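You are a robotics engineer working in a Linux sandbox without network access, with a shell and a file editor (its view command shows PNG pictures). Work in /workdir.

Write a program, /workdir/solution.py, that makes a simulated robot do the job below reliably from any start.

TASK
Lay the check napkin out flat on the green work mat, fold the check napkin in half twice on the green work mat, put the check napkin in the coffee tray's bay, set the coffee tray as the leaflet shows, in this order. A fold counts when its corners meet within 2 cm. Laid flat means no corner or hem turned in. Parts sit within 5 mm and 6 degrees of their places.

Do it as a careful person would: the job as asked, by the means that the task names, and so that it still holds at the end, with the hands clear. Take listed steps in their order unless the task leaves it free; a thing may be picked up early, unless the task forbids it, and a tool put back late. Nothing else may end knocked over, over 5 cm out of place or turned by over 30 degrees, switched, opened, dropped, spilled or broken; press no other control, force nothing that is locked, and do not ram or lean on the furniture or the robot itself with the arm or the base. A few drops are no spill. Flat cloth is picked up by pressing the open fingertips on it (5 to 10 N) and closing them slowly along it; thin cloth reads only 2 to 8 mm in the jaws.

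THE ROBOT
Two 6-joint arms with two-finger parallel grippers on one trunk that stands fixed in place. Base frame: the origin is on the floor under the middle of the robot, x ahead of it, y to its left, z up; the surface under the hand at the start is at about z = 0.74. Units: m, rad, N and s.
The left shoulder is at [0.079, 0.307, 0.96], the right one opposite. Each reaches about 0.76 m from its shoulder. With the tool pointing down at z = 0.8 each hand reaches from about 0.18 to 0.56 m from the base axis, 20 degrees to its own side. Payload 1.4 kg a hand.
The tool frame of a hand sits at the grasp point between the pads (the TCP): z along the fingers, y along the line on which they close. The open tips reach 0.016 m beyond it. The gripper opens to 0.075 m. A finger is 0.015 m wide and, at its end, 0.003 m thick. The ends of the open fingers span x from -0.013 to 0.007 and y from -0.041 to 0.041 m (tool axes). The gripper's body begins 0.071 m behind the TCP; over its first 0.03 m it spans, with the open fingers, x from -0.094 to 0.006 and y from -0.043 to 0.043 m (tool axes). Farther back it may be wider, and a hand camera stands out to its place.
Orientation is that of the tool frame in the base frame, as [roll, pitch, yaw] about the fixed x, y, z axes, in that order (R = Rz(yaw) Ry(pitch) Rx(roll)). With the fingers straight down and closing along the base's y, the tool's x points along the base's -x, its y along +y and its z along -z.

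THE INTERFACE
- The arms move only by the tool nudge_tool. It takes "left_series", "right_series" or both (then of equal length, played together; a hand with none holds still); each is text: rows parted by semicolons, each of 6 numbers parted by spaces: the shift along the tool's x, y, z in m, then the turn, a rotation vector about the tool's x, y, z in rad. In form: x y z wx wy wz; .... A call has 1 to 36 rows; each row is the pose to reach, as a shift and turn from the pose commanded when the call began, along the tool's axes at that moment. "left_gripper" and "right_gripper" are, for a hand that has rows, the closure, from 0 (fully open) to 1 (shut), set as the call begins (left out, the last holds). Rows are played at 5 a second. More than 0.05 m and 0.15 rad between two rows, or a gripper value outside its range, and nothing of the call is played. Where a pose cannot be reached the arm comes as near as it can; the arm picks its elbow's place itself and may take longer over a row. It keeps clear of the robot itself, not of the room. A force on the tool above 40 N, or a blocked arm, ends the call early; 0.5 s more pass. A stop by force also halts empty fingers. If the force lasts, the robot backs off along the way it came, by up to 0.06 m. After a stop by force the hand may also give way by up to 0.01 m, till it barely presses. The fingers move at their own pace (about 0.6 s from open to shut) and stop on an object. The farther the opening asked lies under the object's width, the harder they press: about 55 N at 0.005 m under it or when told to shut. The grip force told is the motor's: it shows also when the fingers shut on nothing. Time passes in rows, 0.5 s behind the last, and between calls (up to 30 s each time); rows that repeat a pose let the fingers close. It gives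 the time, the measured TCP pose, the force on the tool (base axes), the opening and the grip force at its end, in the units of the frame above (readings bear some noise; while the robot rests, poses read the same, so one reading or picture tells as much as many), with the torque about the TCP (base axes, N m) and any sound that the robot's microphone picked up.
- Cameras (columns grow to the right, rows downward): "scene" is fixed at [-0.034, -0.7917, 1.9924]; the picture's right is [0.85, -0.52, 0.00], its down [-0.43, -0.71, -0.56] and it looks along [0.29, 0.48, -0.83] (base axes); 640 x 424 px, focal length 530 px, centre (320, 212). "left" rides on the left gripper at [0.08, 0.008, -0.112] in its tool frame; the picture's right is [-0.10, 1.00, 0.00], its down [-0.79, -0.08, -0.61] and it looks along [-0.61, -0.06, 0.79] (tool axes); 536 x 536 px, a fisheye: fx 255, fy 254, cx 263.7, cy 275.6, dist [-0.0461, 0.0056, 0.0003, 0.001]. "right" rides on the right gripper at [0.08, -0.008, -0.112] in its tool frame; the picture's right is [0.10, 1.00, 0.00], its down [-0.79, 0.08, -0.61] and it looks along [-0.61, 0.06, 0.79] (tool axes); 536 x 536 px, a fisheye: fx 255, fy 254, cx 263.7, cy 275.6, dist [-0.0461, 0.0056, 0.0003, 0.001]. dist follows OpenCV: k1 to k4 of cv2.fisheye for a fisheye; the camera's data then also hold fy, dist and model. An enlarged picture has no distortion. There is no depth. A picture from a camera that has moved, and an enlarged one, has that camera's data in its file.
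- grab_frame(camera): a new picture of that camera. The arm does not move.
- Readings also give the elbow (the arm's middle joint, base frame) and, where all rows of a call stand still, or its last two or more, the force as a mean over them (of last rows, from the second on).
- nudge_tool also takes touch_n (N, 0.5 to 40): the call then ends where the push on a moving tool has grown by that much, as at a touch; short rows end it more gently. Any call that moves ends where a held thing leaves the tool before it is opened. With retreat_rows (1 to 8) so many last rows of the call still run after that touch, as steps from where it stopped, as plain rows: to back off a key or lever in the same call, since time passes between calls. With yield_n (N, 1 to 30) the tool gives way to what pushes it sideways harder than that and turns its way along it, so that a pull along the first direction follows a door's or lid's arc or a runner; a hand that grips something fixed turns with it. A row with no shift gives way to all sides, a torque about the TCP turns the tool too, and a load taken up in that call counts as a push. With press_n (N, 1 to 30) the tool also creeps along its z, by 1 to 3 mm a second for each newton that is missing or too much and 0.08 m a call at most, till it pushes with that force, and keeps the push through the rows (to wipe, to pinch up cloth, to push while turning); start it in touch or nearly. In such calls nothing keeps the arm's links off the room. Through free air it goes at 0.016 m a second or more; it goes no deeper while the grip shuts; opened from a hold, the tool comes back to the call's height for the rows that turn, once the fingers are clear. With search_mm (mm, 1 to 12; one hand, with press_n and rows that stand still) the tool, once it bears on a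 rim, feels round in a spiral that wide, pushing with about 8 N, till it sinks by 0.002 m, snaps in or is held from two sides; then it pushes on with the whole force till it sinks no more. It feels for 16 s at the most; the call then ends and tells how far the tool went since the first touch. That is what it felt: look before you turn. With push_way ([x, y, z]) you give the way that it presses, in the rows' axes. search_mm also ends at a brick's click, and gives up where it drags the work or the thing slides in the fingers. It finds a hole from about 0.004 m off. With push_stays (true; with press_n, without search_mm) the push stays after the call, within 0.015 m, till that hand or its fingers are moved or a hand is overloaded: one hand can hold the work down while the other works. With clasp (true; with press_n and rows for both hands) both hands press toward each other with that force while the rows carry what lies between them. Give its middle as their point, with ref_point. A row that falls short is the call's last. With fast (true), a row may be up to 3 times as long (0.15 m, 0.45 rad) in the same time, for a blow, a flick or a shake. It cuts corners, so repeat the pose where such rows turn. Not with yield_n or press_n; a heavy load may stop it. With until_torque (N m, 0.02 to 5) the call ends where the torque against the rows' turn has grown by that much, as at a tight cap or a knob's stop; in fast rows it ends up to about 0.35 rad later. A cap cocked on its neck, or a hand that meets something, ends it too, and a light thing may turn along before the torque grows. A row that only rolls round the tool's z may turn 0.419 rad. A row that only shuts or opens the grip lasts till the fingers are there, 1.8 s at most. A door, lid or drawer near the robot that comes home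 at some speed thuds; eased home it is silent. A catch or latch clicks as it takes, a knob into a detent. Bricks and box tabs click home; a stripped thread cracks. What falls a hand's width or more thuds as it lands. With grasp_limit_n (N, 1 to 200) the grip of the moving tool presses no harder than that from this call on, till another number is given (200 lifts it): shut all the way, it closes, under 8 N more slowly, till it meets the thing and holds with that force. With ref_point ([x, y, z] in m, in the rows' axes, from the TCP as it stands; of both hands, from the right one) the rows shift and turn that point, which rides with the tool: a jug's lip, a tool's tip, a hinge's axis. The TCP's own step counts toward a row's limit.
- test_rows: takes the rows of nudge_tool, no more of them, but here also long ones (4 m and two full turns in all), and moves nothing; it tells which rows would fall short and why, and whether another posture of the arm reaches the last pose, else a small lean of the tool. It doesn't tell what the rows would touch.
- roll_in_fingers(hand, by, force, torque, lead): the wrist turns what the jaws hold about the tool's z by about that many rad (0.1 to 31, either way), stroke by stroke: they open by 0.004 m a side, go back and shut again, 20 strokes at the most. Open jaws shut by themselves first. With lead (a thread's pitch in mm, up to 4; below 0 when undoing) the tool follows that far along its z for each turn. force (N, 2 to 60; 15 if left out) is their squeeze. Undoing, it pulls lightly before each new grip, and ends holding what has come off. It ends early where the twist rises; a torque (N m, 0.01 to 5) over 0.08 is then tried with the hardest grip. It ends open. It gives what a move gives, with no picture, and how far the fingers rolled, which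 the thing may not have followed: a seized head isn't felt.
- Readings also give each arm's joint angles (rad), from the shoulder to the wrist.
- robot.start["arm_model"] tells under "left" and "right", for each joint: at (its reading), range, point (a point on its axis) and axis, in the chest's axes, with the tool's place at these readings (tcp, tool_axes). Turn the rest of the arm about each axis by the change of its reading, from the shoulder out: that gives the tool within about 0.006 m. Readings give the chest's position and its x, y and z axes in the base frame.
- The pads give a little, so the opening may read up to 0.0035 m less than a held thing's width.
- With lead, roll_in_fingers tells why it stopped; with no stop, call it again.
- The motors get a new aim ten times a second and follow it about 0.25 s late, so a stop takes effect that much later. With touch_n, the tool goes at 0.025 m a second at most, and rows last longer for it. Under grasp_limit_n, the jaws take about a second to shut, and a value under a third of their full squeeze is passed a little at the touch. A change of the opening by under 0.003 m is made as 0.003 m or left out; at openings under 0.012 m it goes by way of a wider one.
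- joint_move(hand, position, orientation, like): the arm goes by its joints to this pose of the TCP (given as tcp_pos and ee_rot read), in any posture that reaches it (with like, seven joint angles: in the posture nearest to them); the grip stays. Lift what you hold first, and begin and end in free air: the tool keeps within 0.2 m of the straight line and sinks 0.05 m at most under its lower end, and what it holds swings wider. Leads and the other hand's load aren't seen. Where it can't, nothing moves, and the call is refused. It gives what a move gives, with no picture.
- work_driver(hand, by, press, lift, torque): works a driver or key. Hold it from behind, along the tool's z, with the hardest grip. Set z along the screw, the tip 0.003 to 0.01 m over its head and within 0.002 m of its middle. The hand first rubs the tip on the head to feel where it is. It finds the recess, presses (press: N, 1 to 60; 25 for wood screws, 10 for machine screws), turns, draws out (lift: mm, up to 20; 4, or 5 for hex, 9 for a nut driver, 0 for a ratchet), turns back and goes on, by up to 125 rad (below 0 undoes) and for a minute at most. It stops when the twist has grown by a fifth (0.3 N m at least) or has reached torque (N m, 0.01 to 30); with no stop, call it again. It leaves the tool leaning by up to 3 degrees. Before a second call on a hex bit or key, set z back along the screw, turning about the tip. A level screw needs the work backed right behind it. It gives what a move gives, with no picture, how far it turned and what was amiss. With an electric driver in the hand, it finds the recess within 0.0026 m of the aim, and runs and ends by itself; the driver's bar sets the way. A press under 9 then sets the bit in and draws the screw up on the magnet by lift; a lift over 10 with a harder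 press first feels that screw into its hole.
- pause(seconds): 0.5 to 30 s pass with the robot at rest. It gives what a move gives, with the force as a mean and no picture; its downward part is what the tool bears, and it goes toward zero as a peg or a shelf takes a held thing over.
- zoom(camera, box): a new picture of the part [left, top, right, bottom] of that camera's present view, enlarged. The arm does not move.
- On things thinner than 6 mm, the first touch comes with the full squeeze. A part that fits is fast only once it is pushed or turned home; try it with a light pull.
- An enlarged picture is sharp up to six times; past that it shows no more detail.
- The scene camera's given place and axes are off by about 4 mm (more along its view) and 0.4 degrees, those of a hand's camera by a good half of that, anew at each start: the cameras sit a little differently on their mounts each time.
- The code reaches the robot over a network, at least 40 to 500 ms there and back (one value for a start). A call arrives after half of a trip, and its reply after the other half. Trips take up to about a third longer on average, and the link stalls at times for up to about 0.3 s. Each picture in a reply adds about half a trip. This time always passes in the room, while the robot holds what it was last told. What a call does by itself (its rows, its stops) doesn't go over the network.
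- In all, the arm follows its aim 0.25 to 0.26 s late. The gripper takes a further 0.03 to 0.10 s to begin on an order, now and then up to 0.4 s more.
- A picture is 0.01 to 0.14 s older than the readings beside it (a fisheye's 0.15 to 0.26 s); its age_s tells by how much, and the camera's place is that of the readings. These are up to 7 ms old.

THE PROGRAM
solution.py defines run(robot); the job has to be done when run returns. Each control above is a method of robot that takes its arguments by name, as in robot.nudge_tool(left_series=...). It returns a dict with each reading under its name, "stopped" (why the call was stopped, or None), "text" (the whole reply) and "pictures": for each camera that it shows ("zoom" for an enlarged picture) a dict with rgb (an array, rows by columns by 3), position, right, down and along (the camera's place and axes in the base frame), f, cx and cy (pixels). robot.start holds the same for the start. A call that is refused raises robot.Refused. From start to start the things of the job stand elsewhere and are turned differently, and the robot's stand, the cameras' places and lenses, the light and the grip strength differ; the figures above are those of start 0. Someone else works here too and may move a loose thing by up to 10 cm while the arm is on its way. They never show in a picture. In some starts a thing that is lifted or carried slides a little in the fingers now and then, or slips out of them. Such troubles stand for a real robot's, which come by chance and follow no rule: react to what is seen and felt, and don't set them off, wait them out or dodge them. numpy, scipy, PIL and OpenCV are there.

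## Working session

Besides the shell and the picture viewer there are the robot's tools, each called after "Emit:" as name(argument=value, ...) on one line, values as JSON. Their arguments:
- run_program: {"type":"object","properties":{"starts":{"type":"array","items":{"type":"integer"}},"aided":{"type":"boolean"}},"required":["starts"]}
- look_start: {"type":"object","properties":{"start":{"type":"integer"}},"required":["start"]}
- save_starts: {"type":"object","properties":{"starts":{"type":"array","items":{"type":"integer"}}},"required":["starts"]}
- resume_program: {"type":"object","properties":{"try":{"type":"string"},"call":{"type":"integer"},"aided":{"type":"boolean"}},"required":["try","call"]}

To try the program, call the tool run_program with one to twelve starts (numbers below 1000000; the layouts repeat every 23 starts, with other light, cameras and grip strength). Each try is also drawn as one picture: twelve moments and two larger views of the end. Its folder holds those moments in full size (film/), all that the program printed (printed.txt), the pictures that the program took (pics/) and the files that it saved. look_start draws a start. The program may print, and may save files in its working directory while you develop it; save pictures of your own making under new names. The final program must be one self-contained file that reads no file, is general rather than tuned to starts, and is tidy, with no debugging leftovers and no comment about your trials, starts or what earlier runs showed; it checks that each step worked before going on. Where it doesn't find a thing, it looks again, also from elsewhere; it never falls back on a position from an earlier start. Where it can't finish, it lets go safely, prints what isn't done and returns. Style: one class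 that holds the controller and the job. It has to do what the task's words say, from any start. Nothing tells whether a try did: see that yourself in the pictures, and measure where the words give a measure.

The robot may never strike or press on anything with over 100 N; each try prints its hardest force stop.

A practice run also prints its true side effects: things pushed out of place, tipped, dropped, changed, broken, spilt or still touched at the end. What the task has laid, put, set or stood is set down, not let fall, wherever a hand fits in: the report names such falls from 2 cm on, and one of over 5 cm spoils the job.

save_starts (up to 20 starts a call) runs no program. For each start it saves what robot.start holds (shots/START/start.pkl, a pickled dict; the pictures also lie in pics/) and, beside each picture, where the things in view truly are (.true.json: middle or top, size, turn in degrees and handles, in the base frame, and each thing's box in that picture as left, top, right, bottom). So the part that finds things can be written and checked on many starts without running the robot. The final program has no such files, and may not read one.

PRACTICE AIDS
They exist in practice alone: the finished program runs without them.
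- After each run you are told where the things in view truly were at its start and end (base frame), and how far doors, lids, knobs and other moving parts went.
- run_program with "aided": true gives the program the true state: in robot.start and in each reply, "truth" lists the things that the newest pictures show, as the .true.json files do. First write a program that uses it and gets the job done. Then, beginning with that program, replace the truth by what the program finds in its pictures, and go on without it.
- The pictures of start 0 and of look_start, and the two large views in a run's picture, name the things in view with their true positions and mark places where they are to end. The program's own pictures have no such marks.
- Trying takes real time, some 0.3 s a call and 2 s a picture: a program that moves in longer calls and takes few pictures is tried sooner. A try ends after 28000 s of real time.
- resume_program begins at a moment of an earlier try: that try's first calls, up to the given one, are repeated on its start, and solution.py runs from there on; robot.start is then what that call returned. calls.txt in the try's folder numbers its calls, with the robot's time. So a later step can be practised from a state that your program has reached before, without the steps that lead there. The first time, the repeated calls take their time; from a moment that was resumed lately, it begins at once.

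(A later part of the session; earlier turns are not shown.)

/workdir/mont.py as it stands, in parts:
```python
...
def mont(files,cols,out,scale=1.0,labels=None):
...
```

```bash
cd /workdir && cat src/c_tray.py src/d_napkin.py
```

```text
# ---------------------------------------------------------------- finding the trays and the mat

def cork_pattern(own):
    """One on the cork and zero in its holes and round it, with the cork's middle as origin."""
    near, far, half = CORK_SPAN
    x, y = own[..., 0] + (near + far) / 2, own[..., 1]
    beyond = np.maximum(np.maximum(near - x, x - far), np.abs(y) - half)
    value = beyond < 0
    for hole_x, hole_y, radius in HOLES.values():
        value &= np.hypot(x - hole_x, y - hole_y) > 0.9 * radius
    return np.where(beyond < 0.016, value, np.nan)


def cork_outline():
    """Points on the holes' rims and on the cork's free edge, and the way off the cork at each."""
    ring = way(np.arange(0, 360, 12))
    points = [np.array(hole[:2]) + hole[2] * ring for hole in HOLES.values()]
    across = np.arange(-0.105, 0.106, 0.0075)
    points.append(np.c_[np.full_like(across, CORK_SPAN[0]), across])
    return np.vstack(points), np.vstack([-ring] * len(HOLES) + [np.tile([-1, 0], (len(across), 1))])


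def corkness(rgb):
    return np.clip(rgb[..., 0] - 0.6 * rgb[..., 2], 0, None)


def search_cork(view, middle, half, headings):
    """Score and rough pose of the coffee tray near a place."""
    places = grid(middle, np.asarray(half) + 0.15, 0.005)
    image = corkness(from_above(view, places, CORK_TOP))
    score, pose = best_match(image, places, cork_pattern, 0.175, headings, margin=0.15)
    return score, np.r_[placed(pose, [-np.mean(CORK_SPAN[:2]), 0]), pose[2]]


def fit_cork(view, tray, pivot, leeway):
    """The camera's change that lays the cork's outline on its edges, its covariance, the share
    of the outline that was found, and the median miss in pixels."""
    own, outward = cork_outline()
    points = at_height(placed(tray, own), CORK_TOP)
    outward = at_height(outward, 0.0) @ about_z(tray[2]).T
    image = corkness(view["rgb"])
    scale = view["f"] / length(points.mean(0) - view["position"])
    leeway = np.r_[leeway, 0.5]     # the last unknown: how many pixels the bright cork blooms
    change = np.zeros(7)
    for reach in (0.009, 0.006, 0.004, 0.002, 0.001):
        pixels, across, offsets, values = edge_profiles(
            image, shifted(view, change[:6], pivot), points, outward, max(reach * scale, 1.5) + 1.5)
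        level = np.percentile(values[:, 0], 80)
        fall = values[:, :-4] - values[:, 4:]
        edge = (fall[:, 1:-1] >= fall[:, :-2]) & (fall[:, 1:-1] > fall[:, 2:])
        edge &= (fall[:, 1:-1] > 0.06 * level) & (values[:, :-6] > 0.65 * level)
        seen = edge.any(1)
        if seen.mean() < 0.15:
            return change[:6], np.eye(6), 0.0, np.inf
        edges = (pixels + offsets[3:-3][edge.argmax(1)][:, None] * across)[seen]

        def misses(change):
            off = project(shifted(view, change[:6], pivot), points[seen]) - edges
            return np.r_[(off * across[seen]).sum(1) + change[6], change / leeway]

        fit = least_squares(misses, change, loss="cauchy", f_scale=0.7, x_scale=leeway, max_nfev=15)
        change = fit.x
    miss = np.abs(fit.fun[:-7])
    covariance = np.linalg.inv(fit.jac.T @ fit.jac)[:6, :6]
    return change[:6], covariance, (miss < 0.8).sum() / len(seen), np.median(miss)


def greenness(rgb):
    red, blue = tints(rgb)
    return np.clip(np.minimum(-(red + blue) / 2, -2 * red), 0, 0.2)


def crockery_pattern(own):
    beyond = (np.abs(own) - CROCKERY_HALF).max(-1)
    return np.where(beyond < 0.025, beyond > 0, np.nan)


def survey_mat(views):
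    """The x of the mat's near edge, and the crockery tray's pose and score."""
    places = grid((0.5, 0.1), (0.45, 0.65), 0.005)
    green = np.max([greenness(from_above(view, places, TABLE + 0.003)) for view in views], 0)
    middle = green[:, np.abs(places[0, :, 1] - 0.05) < 0.35]
    profile = np.percentile(middle, 70, axis=1)
    rise = np.convolve(profile, np.r_[np.ones(4), -np.ones(4)], "same")
    rise[places[:, 0, 0] > 0.45] = 0
    near = places[rise.argmax(), 0, 0] - 0.0025
    on_mat = (places[..., 0] > near) & (places[..., 0] < near + MAT_DEPTH)
    white = np.max([from_above(view, places, TABLE + 0.003).min(-1) for view in views], 0)
    lure = np.where(on_mat, green + 0.1 * (1 - np.minimum(white / 160, 1)), 0.15).astype(np.float32)
    score, crockery = best_match(lure, places, crockery_pattern, 0.24, np.arange(-30, 31, 3), 0.1)
    return near, crockery, score


# ---------------------------------------------------------------- finding the napkin

def disc(radius):
    size = 2 * int(round(radius / CELL)) + 1
    return cv2.getStructuringElement(cv2.MORPH_ELLIPSE, (size, size))


def grown(mask, radius):
    """The mask grown by a radius, or shrunk where that is negative."""
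    change = cv2.dilate if radius > 0 else cv2.erode
    return change(mask.astype(np.uint8), disc(abs(radius))) > 0


def blurred(image, sigma):
    return cv2.GaussianBlur(image.astype(np.float32), (0, 0), sigma / CELL)


def unhidden(view, points):
    """Which points lie in the picture and clear of the camera's own gripper."""
    pixels = project(view, points)
    free = ((pixels > 0) & (pixels < np.array(view["rgb"].shape[1::-1]) - 1)).all(-1)
    if "hand" in view:
        tip, axes = view["hand"]
        eye = (view["position"] - tip) @ axes
        rays = (points - view["position"]) @ axes
        x, y, _ = np.moveaxis(eye + rays * (-eye[2] / np.maximum(rays[..., 2:], 1e-3)), -1, 0)
        beside = np.abs(y) - view["opening"] / 2
        past = 0.009 - x
        free &= (past < 0) | (beside > 0.006 + 0.7 * past) | ((beside < -0.004 - 0.1 * past) & (past < 0.1))
    return free


def cloth_mask(rgb, free):
    """The largest patch of red and white check on the green mat."""
    green = free & (greenness(rgb) > 0.06)
    if green.sum() < 500:
        return np.zeros_like(free)
    red, blue = (tint - np.median(tint[green]) for tint in tints(rgb))
    light = free * rgb[..., 0] / np.median(rgb[green, 0])
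    spots = (red - blurred(np.clip(red, 0.25, 1), 0.008) > 0.1) & (red > 0.5) & (red + 2 * blue > 0.4)
    spots = grown(grown(spots & (light > 0.8), -0.002), 0.002)
    rough = grown(spots, 0.026) & (red > 0.15) & ((light > 1.35) | ((light > 0.7) & (red > 0.4)))
    count, labels = cv2.connectedComponents(grown(grown(rough, -0.004), 0.004).astype(np.uint8))
    votes = np.bincount(labels[spots], minlength=count + 1)[1:]
    if votes.max() < 40:
        return np.zeros_like(free)
    rough = binary_fill_holes(grown(grown(rough & grown(labels == 1 + votes.argmax(), 0.008), 0.004), -0.004))
    halfway = sum(change(rgb[..., 0], disc(0.008)) for change in (cv2.erode, cv2.dilate)) / 2
    mask = binary_fill_holes(grown(rough, -0.004) | (rough & (rgb[..., 0] > halfway)))
    return blurred(mask, 0.002) > 0.5
```

```bash
cd /workdir && cat src/k_motion.py src/l_cloth.py src/dev.py ex.py lib.py mk.sh
```

```text
class Trouble(Exception):
    """A step did not work."""


class CoffeeJob:
    """Controls the two arms and does the job."""

    def __init__(self, robot):
        self.robot = robot
        self.reply = robot.start
        self.arms = {hand: self.make_arm(hand) for hand in HANDS}
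        self.goal = {}
        self.sightings = []     # of the cork insert; the calibration rests on them
        self.trays = []         # each pose in which the coffee tray was seen, the present one last
        self.tray_moved = True
        self.mat_edge = None
        self.crockery = None
        for hand in HANDS:
            self.take_reading_as_goal(hand)

    # ------------------------------------------------------------ moving

    def make_arm(self, hand):
        model, chest = self.reply["arm_model"][hand], np.array(self.reply["chest position"])
        limits = np.array(model["range"])[JOINTS]
        return {"at": np.array(model["at"])[JOINTS], "axis": unit(np.array(model["axis"])[JOINTS]),
                "point": np.array(model["point"])[JOINTS] + chest, "tcp": model["tcp"] + chest,
                "axes": Rotation.from_matrix(np.transpose(model["tool_axes"])).as_matrix(),
                "low": limits[:, 0] + [0.1, 0.1, 0.45, 0.1, 0.1, 0.06],
                "high": limits[:, 1] - [0.1, 0.1, 0.1, 0.07, 0.1, 0.06], "error": np.zeros(6)}

    def shoulder(self, hand):
        return self.arms[hand]["point"][0, :2]

    def reading(self, hand):
        """Joint angles, TCP and tool axes as the motors tell them."""
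        return (np.array(self.reply[f"{hand}_joint angles"])[JOINTS],
                np.array(self.reply[f"{hand}_tcp_pos"]),
                Rotation.from_euler("xyz", self.reply[f"{hand}_ee_rot"]).as_matrix())

    def corrected(self, hand, reading, error):
        joints, tcp, axes = reading
        model_tcp, model_axes = forward(self.arms[hand], joints[None])[:2]
        tip, true_axes, _ = true_pose(self.arms[hand], joints[None], error)
        return tip[0] + tcp - model_tcp[0], true_axes[0] @ model_axes[0].T @ axes

    def pose(self, hand):
        return self.corrected(hand, self.reading(hand), self.arms[hand]["error"])

    def width(self, hand):
        return self.reply[f"{hand}_grip_width"]

    def take_reading_as_goal(self, hand):
        joints, tcp, axes = self.reading(hand)
        self.arms[hand].update(joints=joints, sent=joints, aim=(tcp, axes), lag=np.zeros(6))
        self.goal[hand] = self.pose(hand)

    def move(self, paths, pace=0.045, hold=0, opening=None, push=None, **options):
        """Lead hands through poses, in step with each other. Paths maps a hand to one pose or to
        a list; opening maps a hand to its jaws' width; push to a force that it ends with."""
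        paths = {h: path if isinstance(path, list) else [path] for h, path in paths.items()}
        rows = {hand: [self.goal[hand]] for hand in paths}
        for targets in zip(*paths.values()):
            legs = [(rows[hand][-1], target) for hand, target in zip(paths, targets)]
            turns = [rotation_vector(start[1].T @ end[1]) for start, end in legs]
            count = int(np.ceil(max(1, *(length(end[0] - start[0]) / pace for start, end in legs),
                                    *(length(turn) / 0.13 for turn in turns))))
            for hand, (start, end), turn in zip(paths, legs, turns):
                rows[hand] += [(start[0] + share * (end[0] - start[0]), start[1] @ rotation(share * turn))
                               for share in np.arange(1, count + 1) / count]
        plans = {hand: leaning_inverse(self.arms[hand], *map(np.array, zip(*rows[hand][1:])))
                 for hand in paths}
        if not all(reached.all() for _, reached in plans.values()):
            raise Trouble("a pose is out of reach")
        series = {}
        for hand, (joints, _) in plans.items():
            arm, series[hand] = self.arms[hand], []
            for row in joints:
                arm["lag"] = np.clip(arm["lag"] + row - arm["joints"], -FRICTION_LAG, FRICTION_LAG)
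                arm["joints"] = row
                series[hand].append(row + arm["lag"])
            if push and hand in push:
                jacobian = true_pose(arm, joints[-1:], arm["error"])[2][0]
                bend = jacobian[:, :3] @ push[hand] / STIFFNESS
                series[hand] += [series[hand][-1] + share * bend for share in (0.5, 1.0)]
            self.goal[hand] = rows[hand][-1]
        count = max(map(len, series.values())) + hold
        self.play({hand: joints + joints[-1:] * (count - len(joints))
                   for hand, joints in series.items()}, opening, **options)

    def play(self, series, opening=None, **options):
        """Send rows of joint angles as tool poses, within the limits of a row and of a call."""
        knots = {h: np.array([self.arms[h]["sent"], *rows]) for h, rows in series.items()}
        needs = []
        for hand, joints in knots.items():
            tcp, axes = forward(self.arms[hand], joints)[:2]
            needs += [length(np.diff(tcp, axis=0)) / 0.047,
                      length(rotation_vector(axes[:-1].transpose(0, 2, 1) @ axes[1:])) / 0.142]
        counts = np.maximum(np.ceil(np.max(needs, 0)), 1).astype(int)
        fine = {hand: np.vstack([np.linspace(a, b, n + 1)[1:] for a, b, n in zip(q, q[1:], counts)])
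                for hand, q in knots.items()}
        for hand, width in (opening or {}).items():
            options[f"{hand}_gripper"] = float(np.clip(1 - width / JAW, 0, 1))
        for first in range(0, counts.sum(), 36):
            for hand, joints in fine.items():
                arm, joints = self.arms[hand], joints[first:first + 36]
                tcp, axes = forward(arm, joints)[:2]
                start, frame = arm["aim"]
                rows = np.c_[(tcp - start) @ frame, rotation_vector(frame.T @ axes)]
                options[f"{hand}_series"] = ";".join(" ".join(f"{v:.6f}" for v in row) for row in rows)
                arm.update(sent=joints[-1], aim=(tcp[-1], axes[-1]))
            self.reply = self.robot.nudge_tool(**options)
            if self.reply["stopped"] or any("out of reach" in key for key in self.reply):
                for hand in series:
                    self.take_reading_as_goal(hand)
                raise Trouble(self.reply["stopped"] or "an arm fell short")

    def jaws(self, opening, rows=1, **options):
        self.play({hand: [self.arms[hand]["sent"]] * rows for hand in opening}, opening, **options)

    def settle(self, hands, within=0.002, tries=3):
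        """Work against the joints' friction till the fingertips stand over their goals."""
        for _ in range(tries):
            series = {}
            for hand in hands:
                arm, (tip, axes) = self.arms[hand], self.pose(hand)
                want, want_axes, jacobian = (x[0] for x in true_pose(arm, arm["joints"][None], arm["error"]))
                if length((want - tip) * [1, 1, 0.4]) > within:
                    miss = np.linalg.solve(jacobian.T, np.r_[want - tip, rotation_vector(want_axes @ axes.T)])
                    trail = (arm["sent"] - arm["joints"] + miss) * np.sign(miss)
                    lag = np.sign(miss) * np.clip(trail, 0.7 * FRICTION_LAG, 3 * FRICTION_LAG)
                    arm["lag"] = np.where(np.abs(miss) > 0.002, lag, arm["sent"] - arm["joints"])
                    series[hand] = [arm["joints"] + arm["lag"]]
            if not series:
                return
            self.play(series)

    def raised(self, hand, z=CLEAR):
        tip, axes = self.goal[hand]
        return at_height(tip, max(tip[2], z)), axes

    def travel(self, targets, height=CLEAR, **options):
        """Go up, across and down to poses."""
        self.move({hand: [self.raised(hand, height), (at_height(tip, max(tip[2], height)), axes), (tip, axes)]
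                   for hand, (tip, axes) in targets.items()}, **options)

    def parked(self, hand):
        return at_height(self.shoulder(hand) + 0.24 * way(35 * SIDE[hand]), 0.97), pointing(20 * SIDE[hand], 10)

    def stance(self, hand, place, headings, heights=(TABLE, CLEAR), lean_cost=0.7, most_lean=45):
        """The cheapest (heading, lean) in which the hand reaches a place at these heights, or None.
        Headings holds (heading, cost) pairs."""
        bearing = heading_of(place[:2] - self.shoulder(hand))
        options = sorted((cost + lean_cost * lean + 0.1 * abs(wrap(heading - bearing)), wrap(heading), lean)
                         for heading, cost in headings if abs(wrap(heading - bearing)) < 108
                         for lean in range(0, most_lean + 1, 5))
        if not options:
            return None
        axes = np.array([pointing(heading, lean) for _, heading, lean in options])
        good = np.all([inverse(self.arms[hand], np.tile(at_height(place, z), (len(axes), 1)), axes)[1]
                       for z in heights], 0)
        return options[good.argmax()][1:] if good.any() else None

    # ------------------------------------------------------------ looking

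    def look(self, camera):
        """A new view; a hand camera's place is corrected by the calibration."""
        picture = self.robot.grab_frame(camera=camera)["pictures"][camera]
        view = {**picture, "camera": camera,
                "axes": np.array([picture[axis] for axis in ("right", "down", "along")])}
        if camera == "scene":
            return view
        view["opening"] = self.width(camera)
        view["reading"] = _, tcp, axes = self.reading(camera)
        view["mount"] = (view["position"] - tcp) @ axes - [0, 0, TIP], view["axes"] @ axes
        return self.calibrated(view)

    def calibrated(self, view):
        hand = view["camera"]
        if hand == "scene":
            return view
        tip, axes = self.corrected(hand, view["reading"], self.arms[hand]["error"])
        return {**view, "hand": (tip, axes), "position": tip + axes @ view["mount"][0],
                "axes": view["mount"][1] @ axes.T}

    def viewpoint(self, hand, place, z=1.03, back=0.10, turn=0.0):
        """A pose from which the hand's camera sees a place clear of the fingers."""
        offset = place[:2] - self.shoulder(hand)
        reach = np.clip(length(offset) - back, 0.2, 0.42)
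        lean = 20 + 60 * max(0, length(offset) - back - reach)
        return (at_height(self.shoulder(hand) + reach * unit(offset), z),
                pointing(heading_of(offset) + turn, min(lean, 45)))

    @property
    def tray(self):
        return self.trays[-1]

    def cork_middle(self):
        return placed(self.tray, [np.mean(CORK_SPAN[:2]), 0])

    def sight_tray(self, view, guess=None):
        """Find the cork insert in a view and add that to the calibration. Gives the coffee tray's
        pose as found and the view with its camera fitted to that pose, or None."""
        camera = view["camera"]
        if guess is None and self.trays:
            guess = self.tray
        if guess is None:
            area = (0.65, -0.2), (0.2, 0.35), np.arange(-48, 49, 4)
        else:
            area = placed(guess, [np.mean(CORK_SPAN[:2]), 0]), (0.13, 0.13), guess[2] + np.arange(-32, 33, 4)
        known = camera == "scene" or any(s["camera"] == camera for s in self.sightings)
        trials = [view] if known else [shifted(view, np.r_[np.radians(tilt) * view["axes"][0], 0, 0, 0],
                                               view["hand"][0]) for tilt in (-8, -4, 0, 4, 8)]
        (score, tray), trial = max(((search_cork(t, *area), t) for t in trials), key=lambda r: r[0][0])
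        if score < 0.33:
            return None
        if camera == "scene":
            pivot, frame = at_height(tray, CORK_TOP), np.eye(3)
            leeway, noise = [0.002, 0.002, 0.1, 0.03, 0.03, 0.001], [1, 1, 0.008, 0.01, 0.01, 1]
        else:
            pivot, frame = view["hand"][0], trial["axes"].T @ view["mount"][1]
            leeway, noise = [0.03 if known else 0.1] * 2 + [0.1, 0.03, 0.03, 0.015], [0.008] * 3 + [0.002] * 3
        change, covariance, share, miss = fit_cork(trial, tray, pivot, np.array(leeway))
        if share < 0.9 - score or share < 0.35 or miss > 0.42:
            return None
        if not self.trays or (known and (length(tray[:2] - self.tray[:2]) > 0.035
                                         or abs(tray[2] - self.tray[2]) > 8)):
            self.tray_moved = True
        if self.tray_moved:
            self.trays.append(tray)
            self.tray_moved = False
        back = about_z(tray[2]).T
        self.sightings.append({
            "camera": camera, "reading": view.get("reading", (pivot, frame)), "tray": len(self.trays) - 1,
            "place": back @ (pivot + change[3:] - at_height(tray, 0.0)),
            "axes": back @ rotation(change[:3]) @ frame,
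            "weight": np.linalg.cholesky(np.linalg.inv(4 * covariance + np.diag(np.square(noise)))).T})
        self.calibrate()
        return tray, shifted(trial, change, pivot)

    def calibrate(self):
        """Fit both arms' errors and the coffee tray's poses to the sightings."""
        spread = np.tile([0.07, 0.05, 0.09, 0.006, 0.006, 0.006], 2)

        def misses(state):
            errors = dict(zip(HANDS, state[:12].reshape(2, 6)))
            out = [state[:12] / spread]
            for seen in self.sightings:
                tray, camera = state[12:].reshape(-1, 3)[seen["tray"]], seen["camera"]
                place, axes = (seen["reading"] if camera == "scene"
                               else self.corrected(camera, seen["reading"], errors[camera]))
                turn = about_z(tray[2])
                out.append(seen["weight"] @ np.r_[rotation_vector(turn @ seen["axes"] @ axes.T),
                                                  turn @ seen["place"] + at_height(tray, 0.0) - place])
            return np.concatenate(out)

        start = np.concatenate([self.arms[hand]["error"] for hand in HANDS] + self.trays)
        scale = np.r_[spread, [0.01, 0.01, 2] * len(self.trays)]
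        state = least_squares(misses, start, loss="soft_l1", f_scale=2, x_scale=scale, max_nfev=5).x
        self.trays = list(state[12:].reshape(-1, 3))
        for hand, error in zip(HANDS, state[:12].reshape(2, 6)):
            self.arms[hand]["error"] = error

    def survey(self):
        """Find the coffee tray, the mat and the crockery tray, and calibrate both hands."""
        self.travel({hand: self.parked(hand) for hand in HANDS}, opening=dict.fromkeys(HANDS, JAW))
        views = [self.look("scene")]
        self.sight_tray(views[0])
        for hand, other in (("right", "left"), ("left", "right")):
            for attempt, (z, back, turn) in enumerate(((1.03, 0.14, 15), (0.98, 0.06, -15), (1.06, 0.18, 0),
                                                       (0.98, 0.02, 0), (1.06, 0.24, -25))):
                place = self.cork_middle() if self.trays else np.array([0.65, -0.4 + 0.1 * attempt])
                self.travel({hand: self.viewpoint(hand, place, z, back, turn), other: self.parked(other)}, hold=1)
                views.append(self.look(hand))
                self.sight_tray(views[-1])
                if sum(seen["camera"] == hand for seen in self.sightings) == 2:
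                    break
            else:
                raise Trouble(f"the {hand} hand's camera doesn't find the coffee tray")
        for place in ((0.42, 0.25), (0.42, 0.45), (0.5, 0.1)):
            self.travel({"left": self.viewpoint("left", np.array(place))}, hold=1)
            views.append(self.look("left"))
            self.mat_edge, self.crockery, score = survey_mat([self.calibrated(view) for view in views])
            if score > 0.6:
                return
        raise Trouble("the crockery tray isn't found")

    # ------------------------------------------------------------ sliding the coffee tray

    def find_tray(self, hand, guess=None):
        for z, back, turn in ((0.96, 0.12, 0), (1.04, 0.16, 20), (1.04, 0.08, -20)):
            cork = placed(self.tray if guess is None else guess, [np.mean(CORK_SPAN[:2]), 0])
            self.travel({hand: self.viewpoint(hand, cork, z, back, turn)}, hold=1)
            if self.sight_tray(self.look(hand), guess) or self.sight_tray(self.look("scene"), guess):
                return
        raise Trouble("the coffee tray isn't found")

    def rim_grip(self, poses):
        """A place on the bay's rim and the tool's axes, both in the tray's frame, by which the
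        right hand can lead the tray through these poses."""
        grips = [((x, side * 0.1215), 0) for x in (-0.06, -0.11, -0.16) for side in (-1, 1)]
        grips += [((-0.2115, 0.0), turn) for turn in (90, -90)]
        for lean in (0, 10, 20, 30):
            for place, turn in grips:
                tips = [at_height(placed(pose, place), z) for pose in poses for z in (TABLE + 0.008, CLEAR)]
                axes = [pointing(pose[2] + turn, lean) for pose in poses for _ in range(2)]
                if min(tip[0] for tip in tips) > 0.2 and inverse(self.arms["right"], tips, axes)[1].all():
                    return np.array(place), pointing(turn, lean)
        raise Trouble("the coffee tray's rim is out of reach")

    def slide_tray(self, target, within=0.02):
        """Slide the coffee tray over the table by its rim to a pose."""
        hand = "right"
        for _ in range(4):
            if length(self.tray[:2] - target[:2]) < within and abs(self.tray[2] - target[2]) < 8:
                return
            nearer = min(self.tray[0], target[0])
            route = [np.r_[nearer, self.tray[1:]], np.r_[nearer, target[1:]], target]
            place, axes = self.rim_grip([self.tray] + route)

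            def on_rim(pose, z=TABLE + 0.0095):
                return at_height(placed(pose, place), z), about_z(pose[2]) @ axes

            self.travel({hand: on_rim(self.tray, TABLE + 0.07), "left": self.parked("left")},
                        opening={hand: 0.036}, hold=1)
            planned = self.tray
            self.sight_tray(self.look(hand))
            if length(self.tray[:2] - planned[:2]) > 0.02:
                continue
            self.move({hand: [on_rim(self.tray, TABLE + 0.04), on_rim(self.tray)]}, pace=0.02)
            self.settle([hand], within=0.003, tries=2)
            self.jaws({hand: 0}, grasp_limit_n=200)
            if 0.003 < self.width(hand) < 0.012:
                start = self.tray
                steps = np.vstack([np.linspace(a, b, 6)[1:] for a, b in zip([start] + route, route)
                                   if length((b - a) * [1, 1, 0.002]) > 0.005])
                self.move({hand: [on_rim(pose) for pose in steps]}, pace=0.025)
                guess = target
            else:
                guess = self.tray
            self.jaws({hand: 0.03})
            self.tray_moved = True
            self.find_tray(hand, guess)
        raise Trouble("the coffee tray doesn't go where it should")

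    # ------------------------------------------------------------ handling the napkin

    def holds_cloth(self, hand):
        return 0.0007 < self.width(hand) < 0.02

    def pinch(self, grips, opening=0.04, press=7.0, floor=TABLE):
        """Pinch up cloth; grips maps a hand to (place, heading, lean). Gives the hands that hold."""
        def at(z):
            return {hand: (at_height(place, floor + z), pointing(heading, lean))
                    for hand, (place, heading, lean) in grips.items()}

        self.travel(at(0.03), opening=dict.fromkeys(grips, opening))
        self.settle(grips, within=0.003, tries=1)
        self.move(at(0.003), pace=0.015, push=dict.fromkeys(grips, -press * UP))
        for limit in (30, 200):
            self.jaws(dict.fromkeys(grips, 0), grasp_limit_n=limit)
        self.move(at(0.012), pace=0.01)
        return [hand for hand in grips if self.holds_cloth(hand)]

    def span(self):
        return length(self.pose("left")[0] - self.pose("right")[0])

import pickle, time
np.set_printoptions(precision=4,suppress=True,linewidth=170)
A=np.array
class Tap:
    def __init__(s,robot,job): s.r=robot; s.job=job; s.start=robot.start; s.Refused=getattr(robot,'Refused',Exception); s.n=0
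    def __getattr__(s,name):
        def f(**k):
            r=getattr(s.r,name)(**k); s.n+=1
            if r.get('truth') is not None: s.job.truth=r['truth']
            return r
        return f
class Dev(CoffeeJob):
    def __init__(s,robot):
        s.logf=open('log.txt','w'); s.t0=time.time(); s.truth=robot.start.get('truth'); s.nv=0
        CoffeeJob.__init__(s,Tap(robot,s))
    def pr(s,*a): print(*a,file=s.logf,flush=True)
    def play(s,series,opening=None,**o):
        import sys
        f=sys._getframe(1); names=[]
        while f and len(names)<3:
            if f.f_code.co_name not in('move','travel','<lambda>'): names.append(f.f_code.co_name)
            f=f.f_back
        try: CoffeeJob.play(s,series,opening,**o)
        except Trouble as e:
            s.pr('TROUBLE',e,[(k,v) for k,v in s.reply.items() if 'out of reach' in k]); raise
        finally:
            for h in series:
                p,R=s.pose(h)
                s.pr(' ','<'.join(names[:2]),'c%d'%s.robot.n,'t',s.reply['clock'],int(time.time()-s.t0),h[0],p.round(3),'err',((p-s.goal[h][0])*1000).round(0),'F',s.reply[h+'_contact_force'],'w',s.width(h),s.reply[h+'_grip_force'])
    def look(s,camera):
        v=CoffeeJob.look(s,camera); s.nv+=1
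        import sys
        d={k:x for k,x in v.items() if k!='rgb'}; d['truth']=s.truth; d['by']=sys._getframe(1).f_code.co_name; d['png']=cv2.imencode('.png',v['rgb'])[1]; d['widths']={h:s.width(h) for h in HANDS}; d['poses']={h:s.pose(h) for h in HANDS}
        pickle.dump(d,open('view%03d.pkl'%s.nv,'wb')); s.pr('  view',s.nv,camera,d['by'])
        return v
    def sight_tray(s,view,guess=None):
        t=time.process_time(); r=CoffeeJob.sight_tray(s,view,guess)
        s.pr('SIGHT',view['camera'],None if r is None else s.tray.round(4),len(s.trays),[np.r_[np.degrees(s.arms[h]['error'][:3]),1000*s.arms[h]['error'][3:]].round(1) for h in HANDS],'cpu %.1f'%(time.process_time()-t)); return r
    def thing(s,n):
        t=s.truth['things'] if isinstance(s.truth,dict) else s.truth
        return [x for x in t if x['name']==n][0]
    def nap(s,tag=''):
        n=s.thing('check napkin'); s.pr('NAP',tag,n['own_corners'],n['lies_open'],n['top_z']); return np.array(n['own_corners'])

    def save(s,tag):
        d={k:v for k,v in s.__dict__.items() if k not in('robot','logf','reply','t0')}; d['calls']=s.robot.n
        pickle.dump(d,open('state_%s.pkl'%tag,'wb')); s.pr('SAVED',tag,'call',s.robot.n,'clock',s.reply['clock'])
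    def top(s,hand,place,tag='',z=1.04,back=0.12,turn=0):
        s.travel({hand:s.viewpoint(hand,A(place),z,back,turn)},hold=1); v=s.look(hand)
        im=from_above(v,grid(place,0.27,0.001),TABLE+0.002)[::-1,::-1,::-1].astype(np.uint8).copy()
        C=s.nap(tag)
        for i,c in enumerate(C): cv2.putText(im,str(i),(int(270-(c[1]-place[1])*1000)-4,int(270-(c[0]-place[0])*1000)+4),0,0.45,(255,0,0),1)
        cv2.imwrite('top%03d_%s.png'%(s.nv,tag),im); return C
def resumed(robot,path):
    s=Dev.__new__(Dev); s.__dict__.update(pickle.load(open(path,'rb'))); s.logf=open('log.txt','w'); s.t0=time.time()
    s.robot=Tap(robot,s); s.robot.n=s.calls; s.reply=robot.start; return s

def cgrip(j,hand,c,a,op=0.04,m=0.006):
    """corner c, inward bisector heading a"""
    hs=[(a+b+s*k,k*1.5) for b in(45,135,225,315) for s in(1,-1) for k in(0,10)]
    st=j.stance(hand,c+0.027*way(a),hs); cl=way(st[0]+90)
    p=c+sum(way(a+s)*max(m+op/2*abs(cl@way(a+s)),0.014) for s in(45,-45))-0.003*way(st[0])
    j.pr('GRIP',hand,p.round(3),round(a),np.round(st)); return (p,*st)
def pair(mid,z,span,hd,along=90,lean=10):
    return {h:(at_height(A(mid)+SIDE[h]*span/2*way(along),z),pointing(hd[h],lean)) for h in HANDS}
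def seq(j,P,**k): j.move({h:[p[h] for p in P] for h in HANDS},**k)
def taut(j,mid,z,start,hd,along=90):
    for w in np.arange(start,0.5,0.02):
        j.move(pair(mid,z,w,hd,along),pace=0.03); j.pr('SPAN %.3f %.3f'%(w,j.span()))
        if w-j.span()>0.012: break
    return j.span()
def lay(j,end,d,L,span,hd,along=90,drag=0.06,zend=0.006,lean=10,pace=0.03,start=True):
    end=A(end); d=way(d)
    P=[pair(end-s*d,TABLE+z,span,hd,along,lean) for s,z in[(L+drag,L+0.015),(L+drag-0.03,L-0.015),(L-0.03,L-0.04),(0.06,0.045),(0.015,0.015),(0,zend)]]
    if start: j.move(P[0],hold=3)
    seq(j,P[1:],pace=pace)
def release(j,op=0.04):
    j.jaws(dict.fromkeys(HANDS,op)); j.move({h:j.raised(h) for h in HANDS})
def show(j,place,tag):
    j.travel({'left':j.parked('left')}); C=j.top('right',place,tag); j.save(tag)
    j.pr('DIST',tag,[(a,b,round(float(length(C[a]-C[b])),3)) for a in range(4) for b in range(a)]); return C[:,:2]
import glob,pickle,json
src=''.join(open(f).read() for f in sorted(glob.glob('/workdir/src/?_*.py')))
exec(src)
np.set_printoptions(precision=4,suppress=True,linewidth=170)
from mont import mont
A=np.array
def loadview(f):
    d=pickle.load(open(f,'rb')); d['rgb']=cv2.imdecode(d.pop('png'),1); return d
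def things(st): return json.load(open(f'/workdir/shots/{st%23}/pics/000_scene.true.json'))['things']
def thing(t,n):
    t=t['things'] if isinstance(t,dict) else t
    r=[x for x in t if x['name']==n]; return r[0] if r else None
class Fake:
    def __init__(s,st): s.start=pickle.load(open(f'/workdir/shots/{st}/start.pkl','rb'))
    def grab_frame(s,camera): return s.start
_lv=loadview
def loadview(f):
    d=_lv(f)
    if d['camera']!='scene': d.setdefault('opening',d['widths'][d['camera']])
    return d
def bgr(rgb): return np.ascontiguousarray(rgb[::-1,::-1,::-1]).astype(np.uint8)
#!/bin/bash
# usage: mk.sh experiment.py
cat src/?_*.py | sed '/^def run(robot)/,$d' > solution.py; cat src/dev.py $1 >> solution.py; python3 -m py_compile solution.py
```

```bash
cd /workdir && ls runs && ls runs/013_start19 && cat e5.py | tail -40 && cat t12.py && cat shots/0/pics/000_scene.true.json | head -c 5000
```

```text
003_start3
004_start6
005_start19
006_start0
006_start11
006_start18
006_start19
007_start10
007_start11
007_start14
007_start18
007_start19
007_start21
007_start5
007_start7
008_start12
008_start15
008_start3
008_start6
008_start7
009_start0
009_start11
009_start14
009_start19
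009_start5
010_start19
011_start19
012_start19
013_start19
014_start19
calls.txt
film
film.png
log.txt
pics
printed.txt
solution.py
state_flat.pkl
state_fold1.pkl
top012_flat.png
top014_fold1.png
view011.pkl
view012.pkl
view013.pkl
view014.pkl
    """corner c, inward bisector heading a"""
    hs=[(a+b+s*k,k*1.5) for b in(45,135,225,315) for s in(1,-1) for k in(0,10)]
    st=j.stance(hand,c+0.027*way(a),hs); cl=way(st[0]+90)
    p=c+sum(way(a+s)*max(m+op/2*abs(cl@way(a+s)),0.014) for s in(45,-45))-0.003*way(st[0])
    j.pr('GRIP',hand,p.round(3),round(a),np.round(st)); return (p,*st)
def pair(mid,z,span,hd,along=90,lean=10):
    return {h:(at_height(A(mid)+SIDE[h]*span/2*way(along),z),pointing(hd[h],lean)) for h in HANDS}
def seq(j,P,**k): j.move({h:[p[h] for p in P] for h in HANDS},**k)
def taut(j,mid,z,start,hd,along=90):
    for w in np.arange(start,0.5,0.02):
        j.move(pair(mid,z,w,hd,along),pace=0.03); j.pr('SPAN %.3f %.3f'%(w,j.span()))
        if w-j.span()>0.012: break
    return j.span()
def lay(j,end,d,L,span,hd,along=90,drag=0.06,zend=0.006,lean=10,pace=0.03,start=True):
    end=A(end); d=way(d)
    P=[pair(end-s*d,TABLE+z,span,hd,along,lean) for s,z in[(L+drag,L+0.015),(L+drag-0.03,L-0.015),(L-0.03,L-0.04),(0.06,0.045),(0.015,0.015),(0,zend)]]
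    if start: j.move(P[0],hold=3)
    seq(j,P[1:],pace=pace)
def release(j,op=0.04):
    j.jaws(dict.fromkeys(HANDS,op)); j.move({h:j.raised(h) for h in HANDS})
def show(j,place,tag):
    j.travel({'left':j.parked('left')}); C=j.top('right',place,tag); j.save(tag)
    j.pr('DIST',tag,[(a,b,round(float(length(C[a]-C[b])),3)) for a in range(4) for b in range(a)]); return C[:,:2]
def run(robot):
    j=resumed(robot,'/workdir/runs/009_start19/state_tri.pkl'); xn,yc=j.xn,j.middle
    j.jaws({'left':0.04}); C=j.nap()[:,:2]; a=heading_of(C[2]-C[1])
    G={'left':cgrip(j,'left',C[1]+A([.005,0]),a-45),'right':cgrip(j,'right',C[2],a-135)}
    assert len(j.pinch(G))==2
    hd={h:wrap(G[h][1]-(a+90)) for h in HANDS}; j.pr(hd); hd={h:np.clip(v,-70,70) for h,v in hd.items()}
    j.travel(pair([xn+0.05,yc],1.09,0.24,hd),height=0.85)
    w=taut(j,[xn+0.05,yc],1.09,0.26,hd); j.look('scene'); j.nap('hang')
    lay(j,[xn+0.30,yc],0,0.30,w-0.004,hd); release(j)
    C=show(j,[xn+0.15,yc],'flat')
    ml=(C[1]+C[0])/2; mr=(C[2]+C[3])/2; al=heading_of(ml-mr)
    G={h:(m-SIDE[h]*0.016*way(al),al-180 if h=='left' else al,10) for h,m in(('left',ml),('right',mr))}
    assert len(j.pinch(G))==2
    hd={h:G[h][1] for h in HANDS}; mid=(ml+mr)/2; w=length(G['left'][0]-G['right'][0])
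    j.move(pair(mid,TABLE+0.18,w,hd,al),pace=0.025,hold=2); j.pr('SPAN',w,j.span()); j.look('scene'); j.nap('hang')
    lay(j,[xn,yc],180,0.155,w,{'left':-90,'right':90},drag=0.05,pace=0.025); release(j)
    C=show(j,[xn+0.1,yc],'fold1')
from lib import *
import sys
ims=[]
for f in sys.argv[1:]:
    v=loadview(f); n=thing(v['truth'],'check napkin')
    if n is None or v['camera']=='scene': continue
    P=grid(n['centre'],0.26,CELL); rgb=from_above(v,P,TABLE+0.002); free=unhidden(v,at_height(P,TABLE))
    m=cloth_mask(rgb,free); rgb[~free]*=0.5; im=cv2.resize(bgr(rgb),None,fx=1.5,fy=1.5)
    cs,_=cv2.findContours(np.ascontiguousarray(m[::-1,::-1]).astype(np.uint8),0,1); cv2.drawContours(im,[((c+.5)*1.5).astype(int) for c in cs],-1,(255,0,0),1); ims.append(im)
mont(ims,4,'v/a.png')
{"time_s": 0.0, "things": [{"name": "check napkin", "centre": [0.481, -0.065, 0.763], "corners": [[0.481, 0.06, 0.743], [0.372, -0.16, 0.741], [0.421, -0.207, 0.742], [0.52, 0.063, 0.743]], "top_z": 0.816, "own_corners": [[0.52, 0.063, 0.743], [0.489, -0.054, 0.74], [0.372, -0.16, 0.741], [0.527, -0.074, 0.751]], "lies_open": 0.2, "box": [316, 163, 371, 243]}, {"name": "coffee tray's bay", "top": [0.476, -0.371, 0.746], "size": [0.234, 0.224], "yaw": -75.0}, {"name": "coffee tray", "centre": [0.567, -0.346, 0.75], "size": [0.25, 0.43, 0.02], "yaw": -75.0, "tilt": 0, "foot_top_z": [0.74, 0.76], "box": [339, 182, 509, 340]}, {"name": "blue coffee beaker", "centre": [0.34, 0.325, 0.771], "size": [0.054, 0.051, 0.052], "yaw": -94.0, "tilt": 0, "foot_top_z": [0.745, 0.797], "box": [227, 113, 245, 136]}, {"name": "blue coffee beaker", "centre": [0.419, 0.234, 0.771], "size": [0.054, 0.051, 0.052], "yaw": -94.0, "tilt": 0, "foot_top_z": [0.745, 0.797], "box": [263, 121, 281, 144]}, {"name": "cream pourer",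 "centre": [0.504, 0.229, 0.778], "size": [0.042, 0.042, 0.066], "yaw": -94.0, "tilt": 0, "foot_top_z": [0.745, 0.811], "box": [290, 110, 304, 134]}, {"name": "small tumbler", "centre": [0.51, 0.313, 0.782], "size": [0.047, 0.045, 0.075], "yaw": -94.0, "tilt": 0, "foot_top_z": [0.745, 0.82], "box": [277, 90, 293, 116]}, {"name": "small tumbler", "centre": [0.589, 0.223, 0.782], "size": [0.047, 0.045, 0.075], "yaw": -94.0, "tilt": 0, "foot_top_z": [0.745, 0.82], "box": [314, 98, 329, 123]}, {"name": "yellow sugar pot", "centre": [0.425, 0.319, 0.77], "size": [0.054, 0.054, 0.05], "yaw": -94.0, "tilt": 0, "foot_top_z": [0.745, 0.795], "box": [252, 104, 270, 127]}, {"name": "sugar pot lid", "centre": [0.335, 0.24, 0.759], "size": [0.054, 0.054, 0.028], "yaw": -94.0, "tilt": 0, "foot_top_z": [0.745, 0.773], "box": [239, 140, 257, 154]}, {"name": "crockery tray", "centre": [0.465, 0.274, 0.746], "size": [0.19, 0.36, 0.012], "yaw": -94.0, "tilt": 0, "foot_top_z": [0.74, 0.752], "box": [217, 88, 337, 166]}]}
```

View /workdir/start0/pics/000_scene.png

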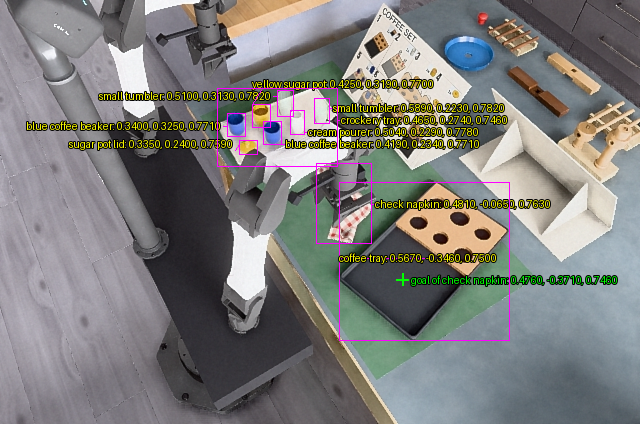

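```bash
cd /workdir && cat mont.py; python3 mont.py 2>&1 | tail -3; python3 -c "
from lib import *
import glob
fs=sorted(glob.glob('runs/009_*/top*.png'))+sorted(glob.glob('runs/013_*/top*.png'))
print(fs)
ims=[cv2.resize(cv2.imread(f),None,fx=0.6,fy=0.6) for f in fs]
mont(ims,4,'v/a.png')
"
```

```text
import sys,cv2,numpy as np
def mont(files,cols,out,scale=1.0,labels=None):
    ims=[]
    for i,f in enumerate(files):
        im=cv2.imread(f) if isinstance(f,str) else f
        if scale!=1: im=cv2.resize(im,None,fx=scale,fy=scale,interpolation=cv2.INTER_AREA if scale<1 else cv2.INTER_CUBIC)
        im=im.copy()
        if labels is not None: cv2.putText(im,str(labels[i]),(4,18),0,0.6,(0,255,255),2)
        ims.append(im)
    H=max(i.shape[0] for i in ims);W=max(i.shape[1] for i in ims)
    rows=(len(ims)+cols-1)//cols
    M=np.zeros((rows*H,cols*W,3),np.uint8)
    for i,im in enumerate(ims):
        M[i//cols*H:i//cols*H+im.shape[0],i%cols*W:i%cols*W+im.shape[1]]=im
    cv2.imwrite(out,M)
if __name__=='__main__':
    import os
    mont(sys.argv[4:],int(sys.argv[2]),sys.argv[1],float(sys.argv[3]),[os.path.basename(f)[:-4] for f in sys.argv[4:]])
    mont(sys.argv[4:],int(sys.argv[2]),sys.argv[1],float(sys.argv[3]),[os.path.basename(f)[:-4] for f in sys.argv[4:]])
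                          ~~~~~~~~^^^
IndexError: list index out of range
['runs/009_start0/top009_heap.png', 'runs/009_start0/top010_tri.png', 'runs/009_start0/top012_flat.png', 'runs/009_start11/top009_heap.png', 'runs/009_start11/top010_tri.png', 'runs/009_start11/top012_flat.png', 'runs/009_start14/top009_heap.png', 'runs/009_start19/top009_heap.png', 'runs/009_start19/top010_tri.png', 'runs/009_start19/top012_flat.png', 'runs/009_start5/top009_heap.png', 'runs/009_start5/top010_tri.png', 'runs/009_start5/top012_flat.png', 'runs/013_start19/top012_flat.png', 'runs/013_start19/top014_fold1.png']
```

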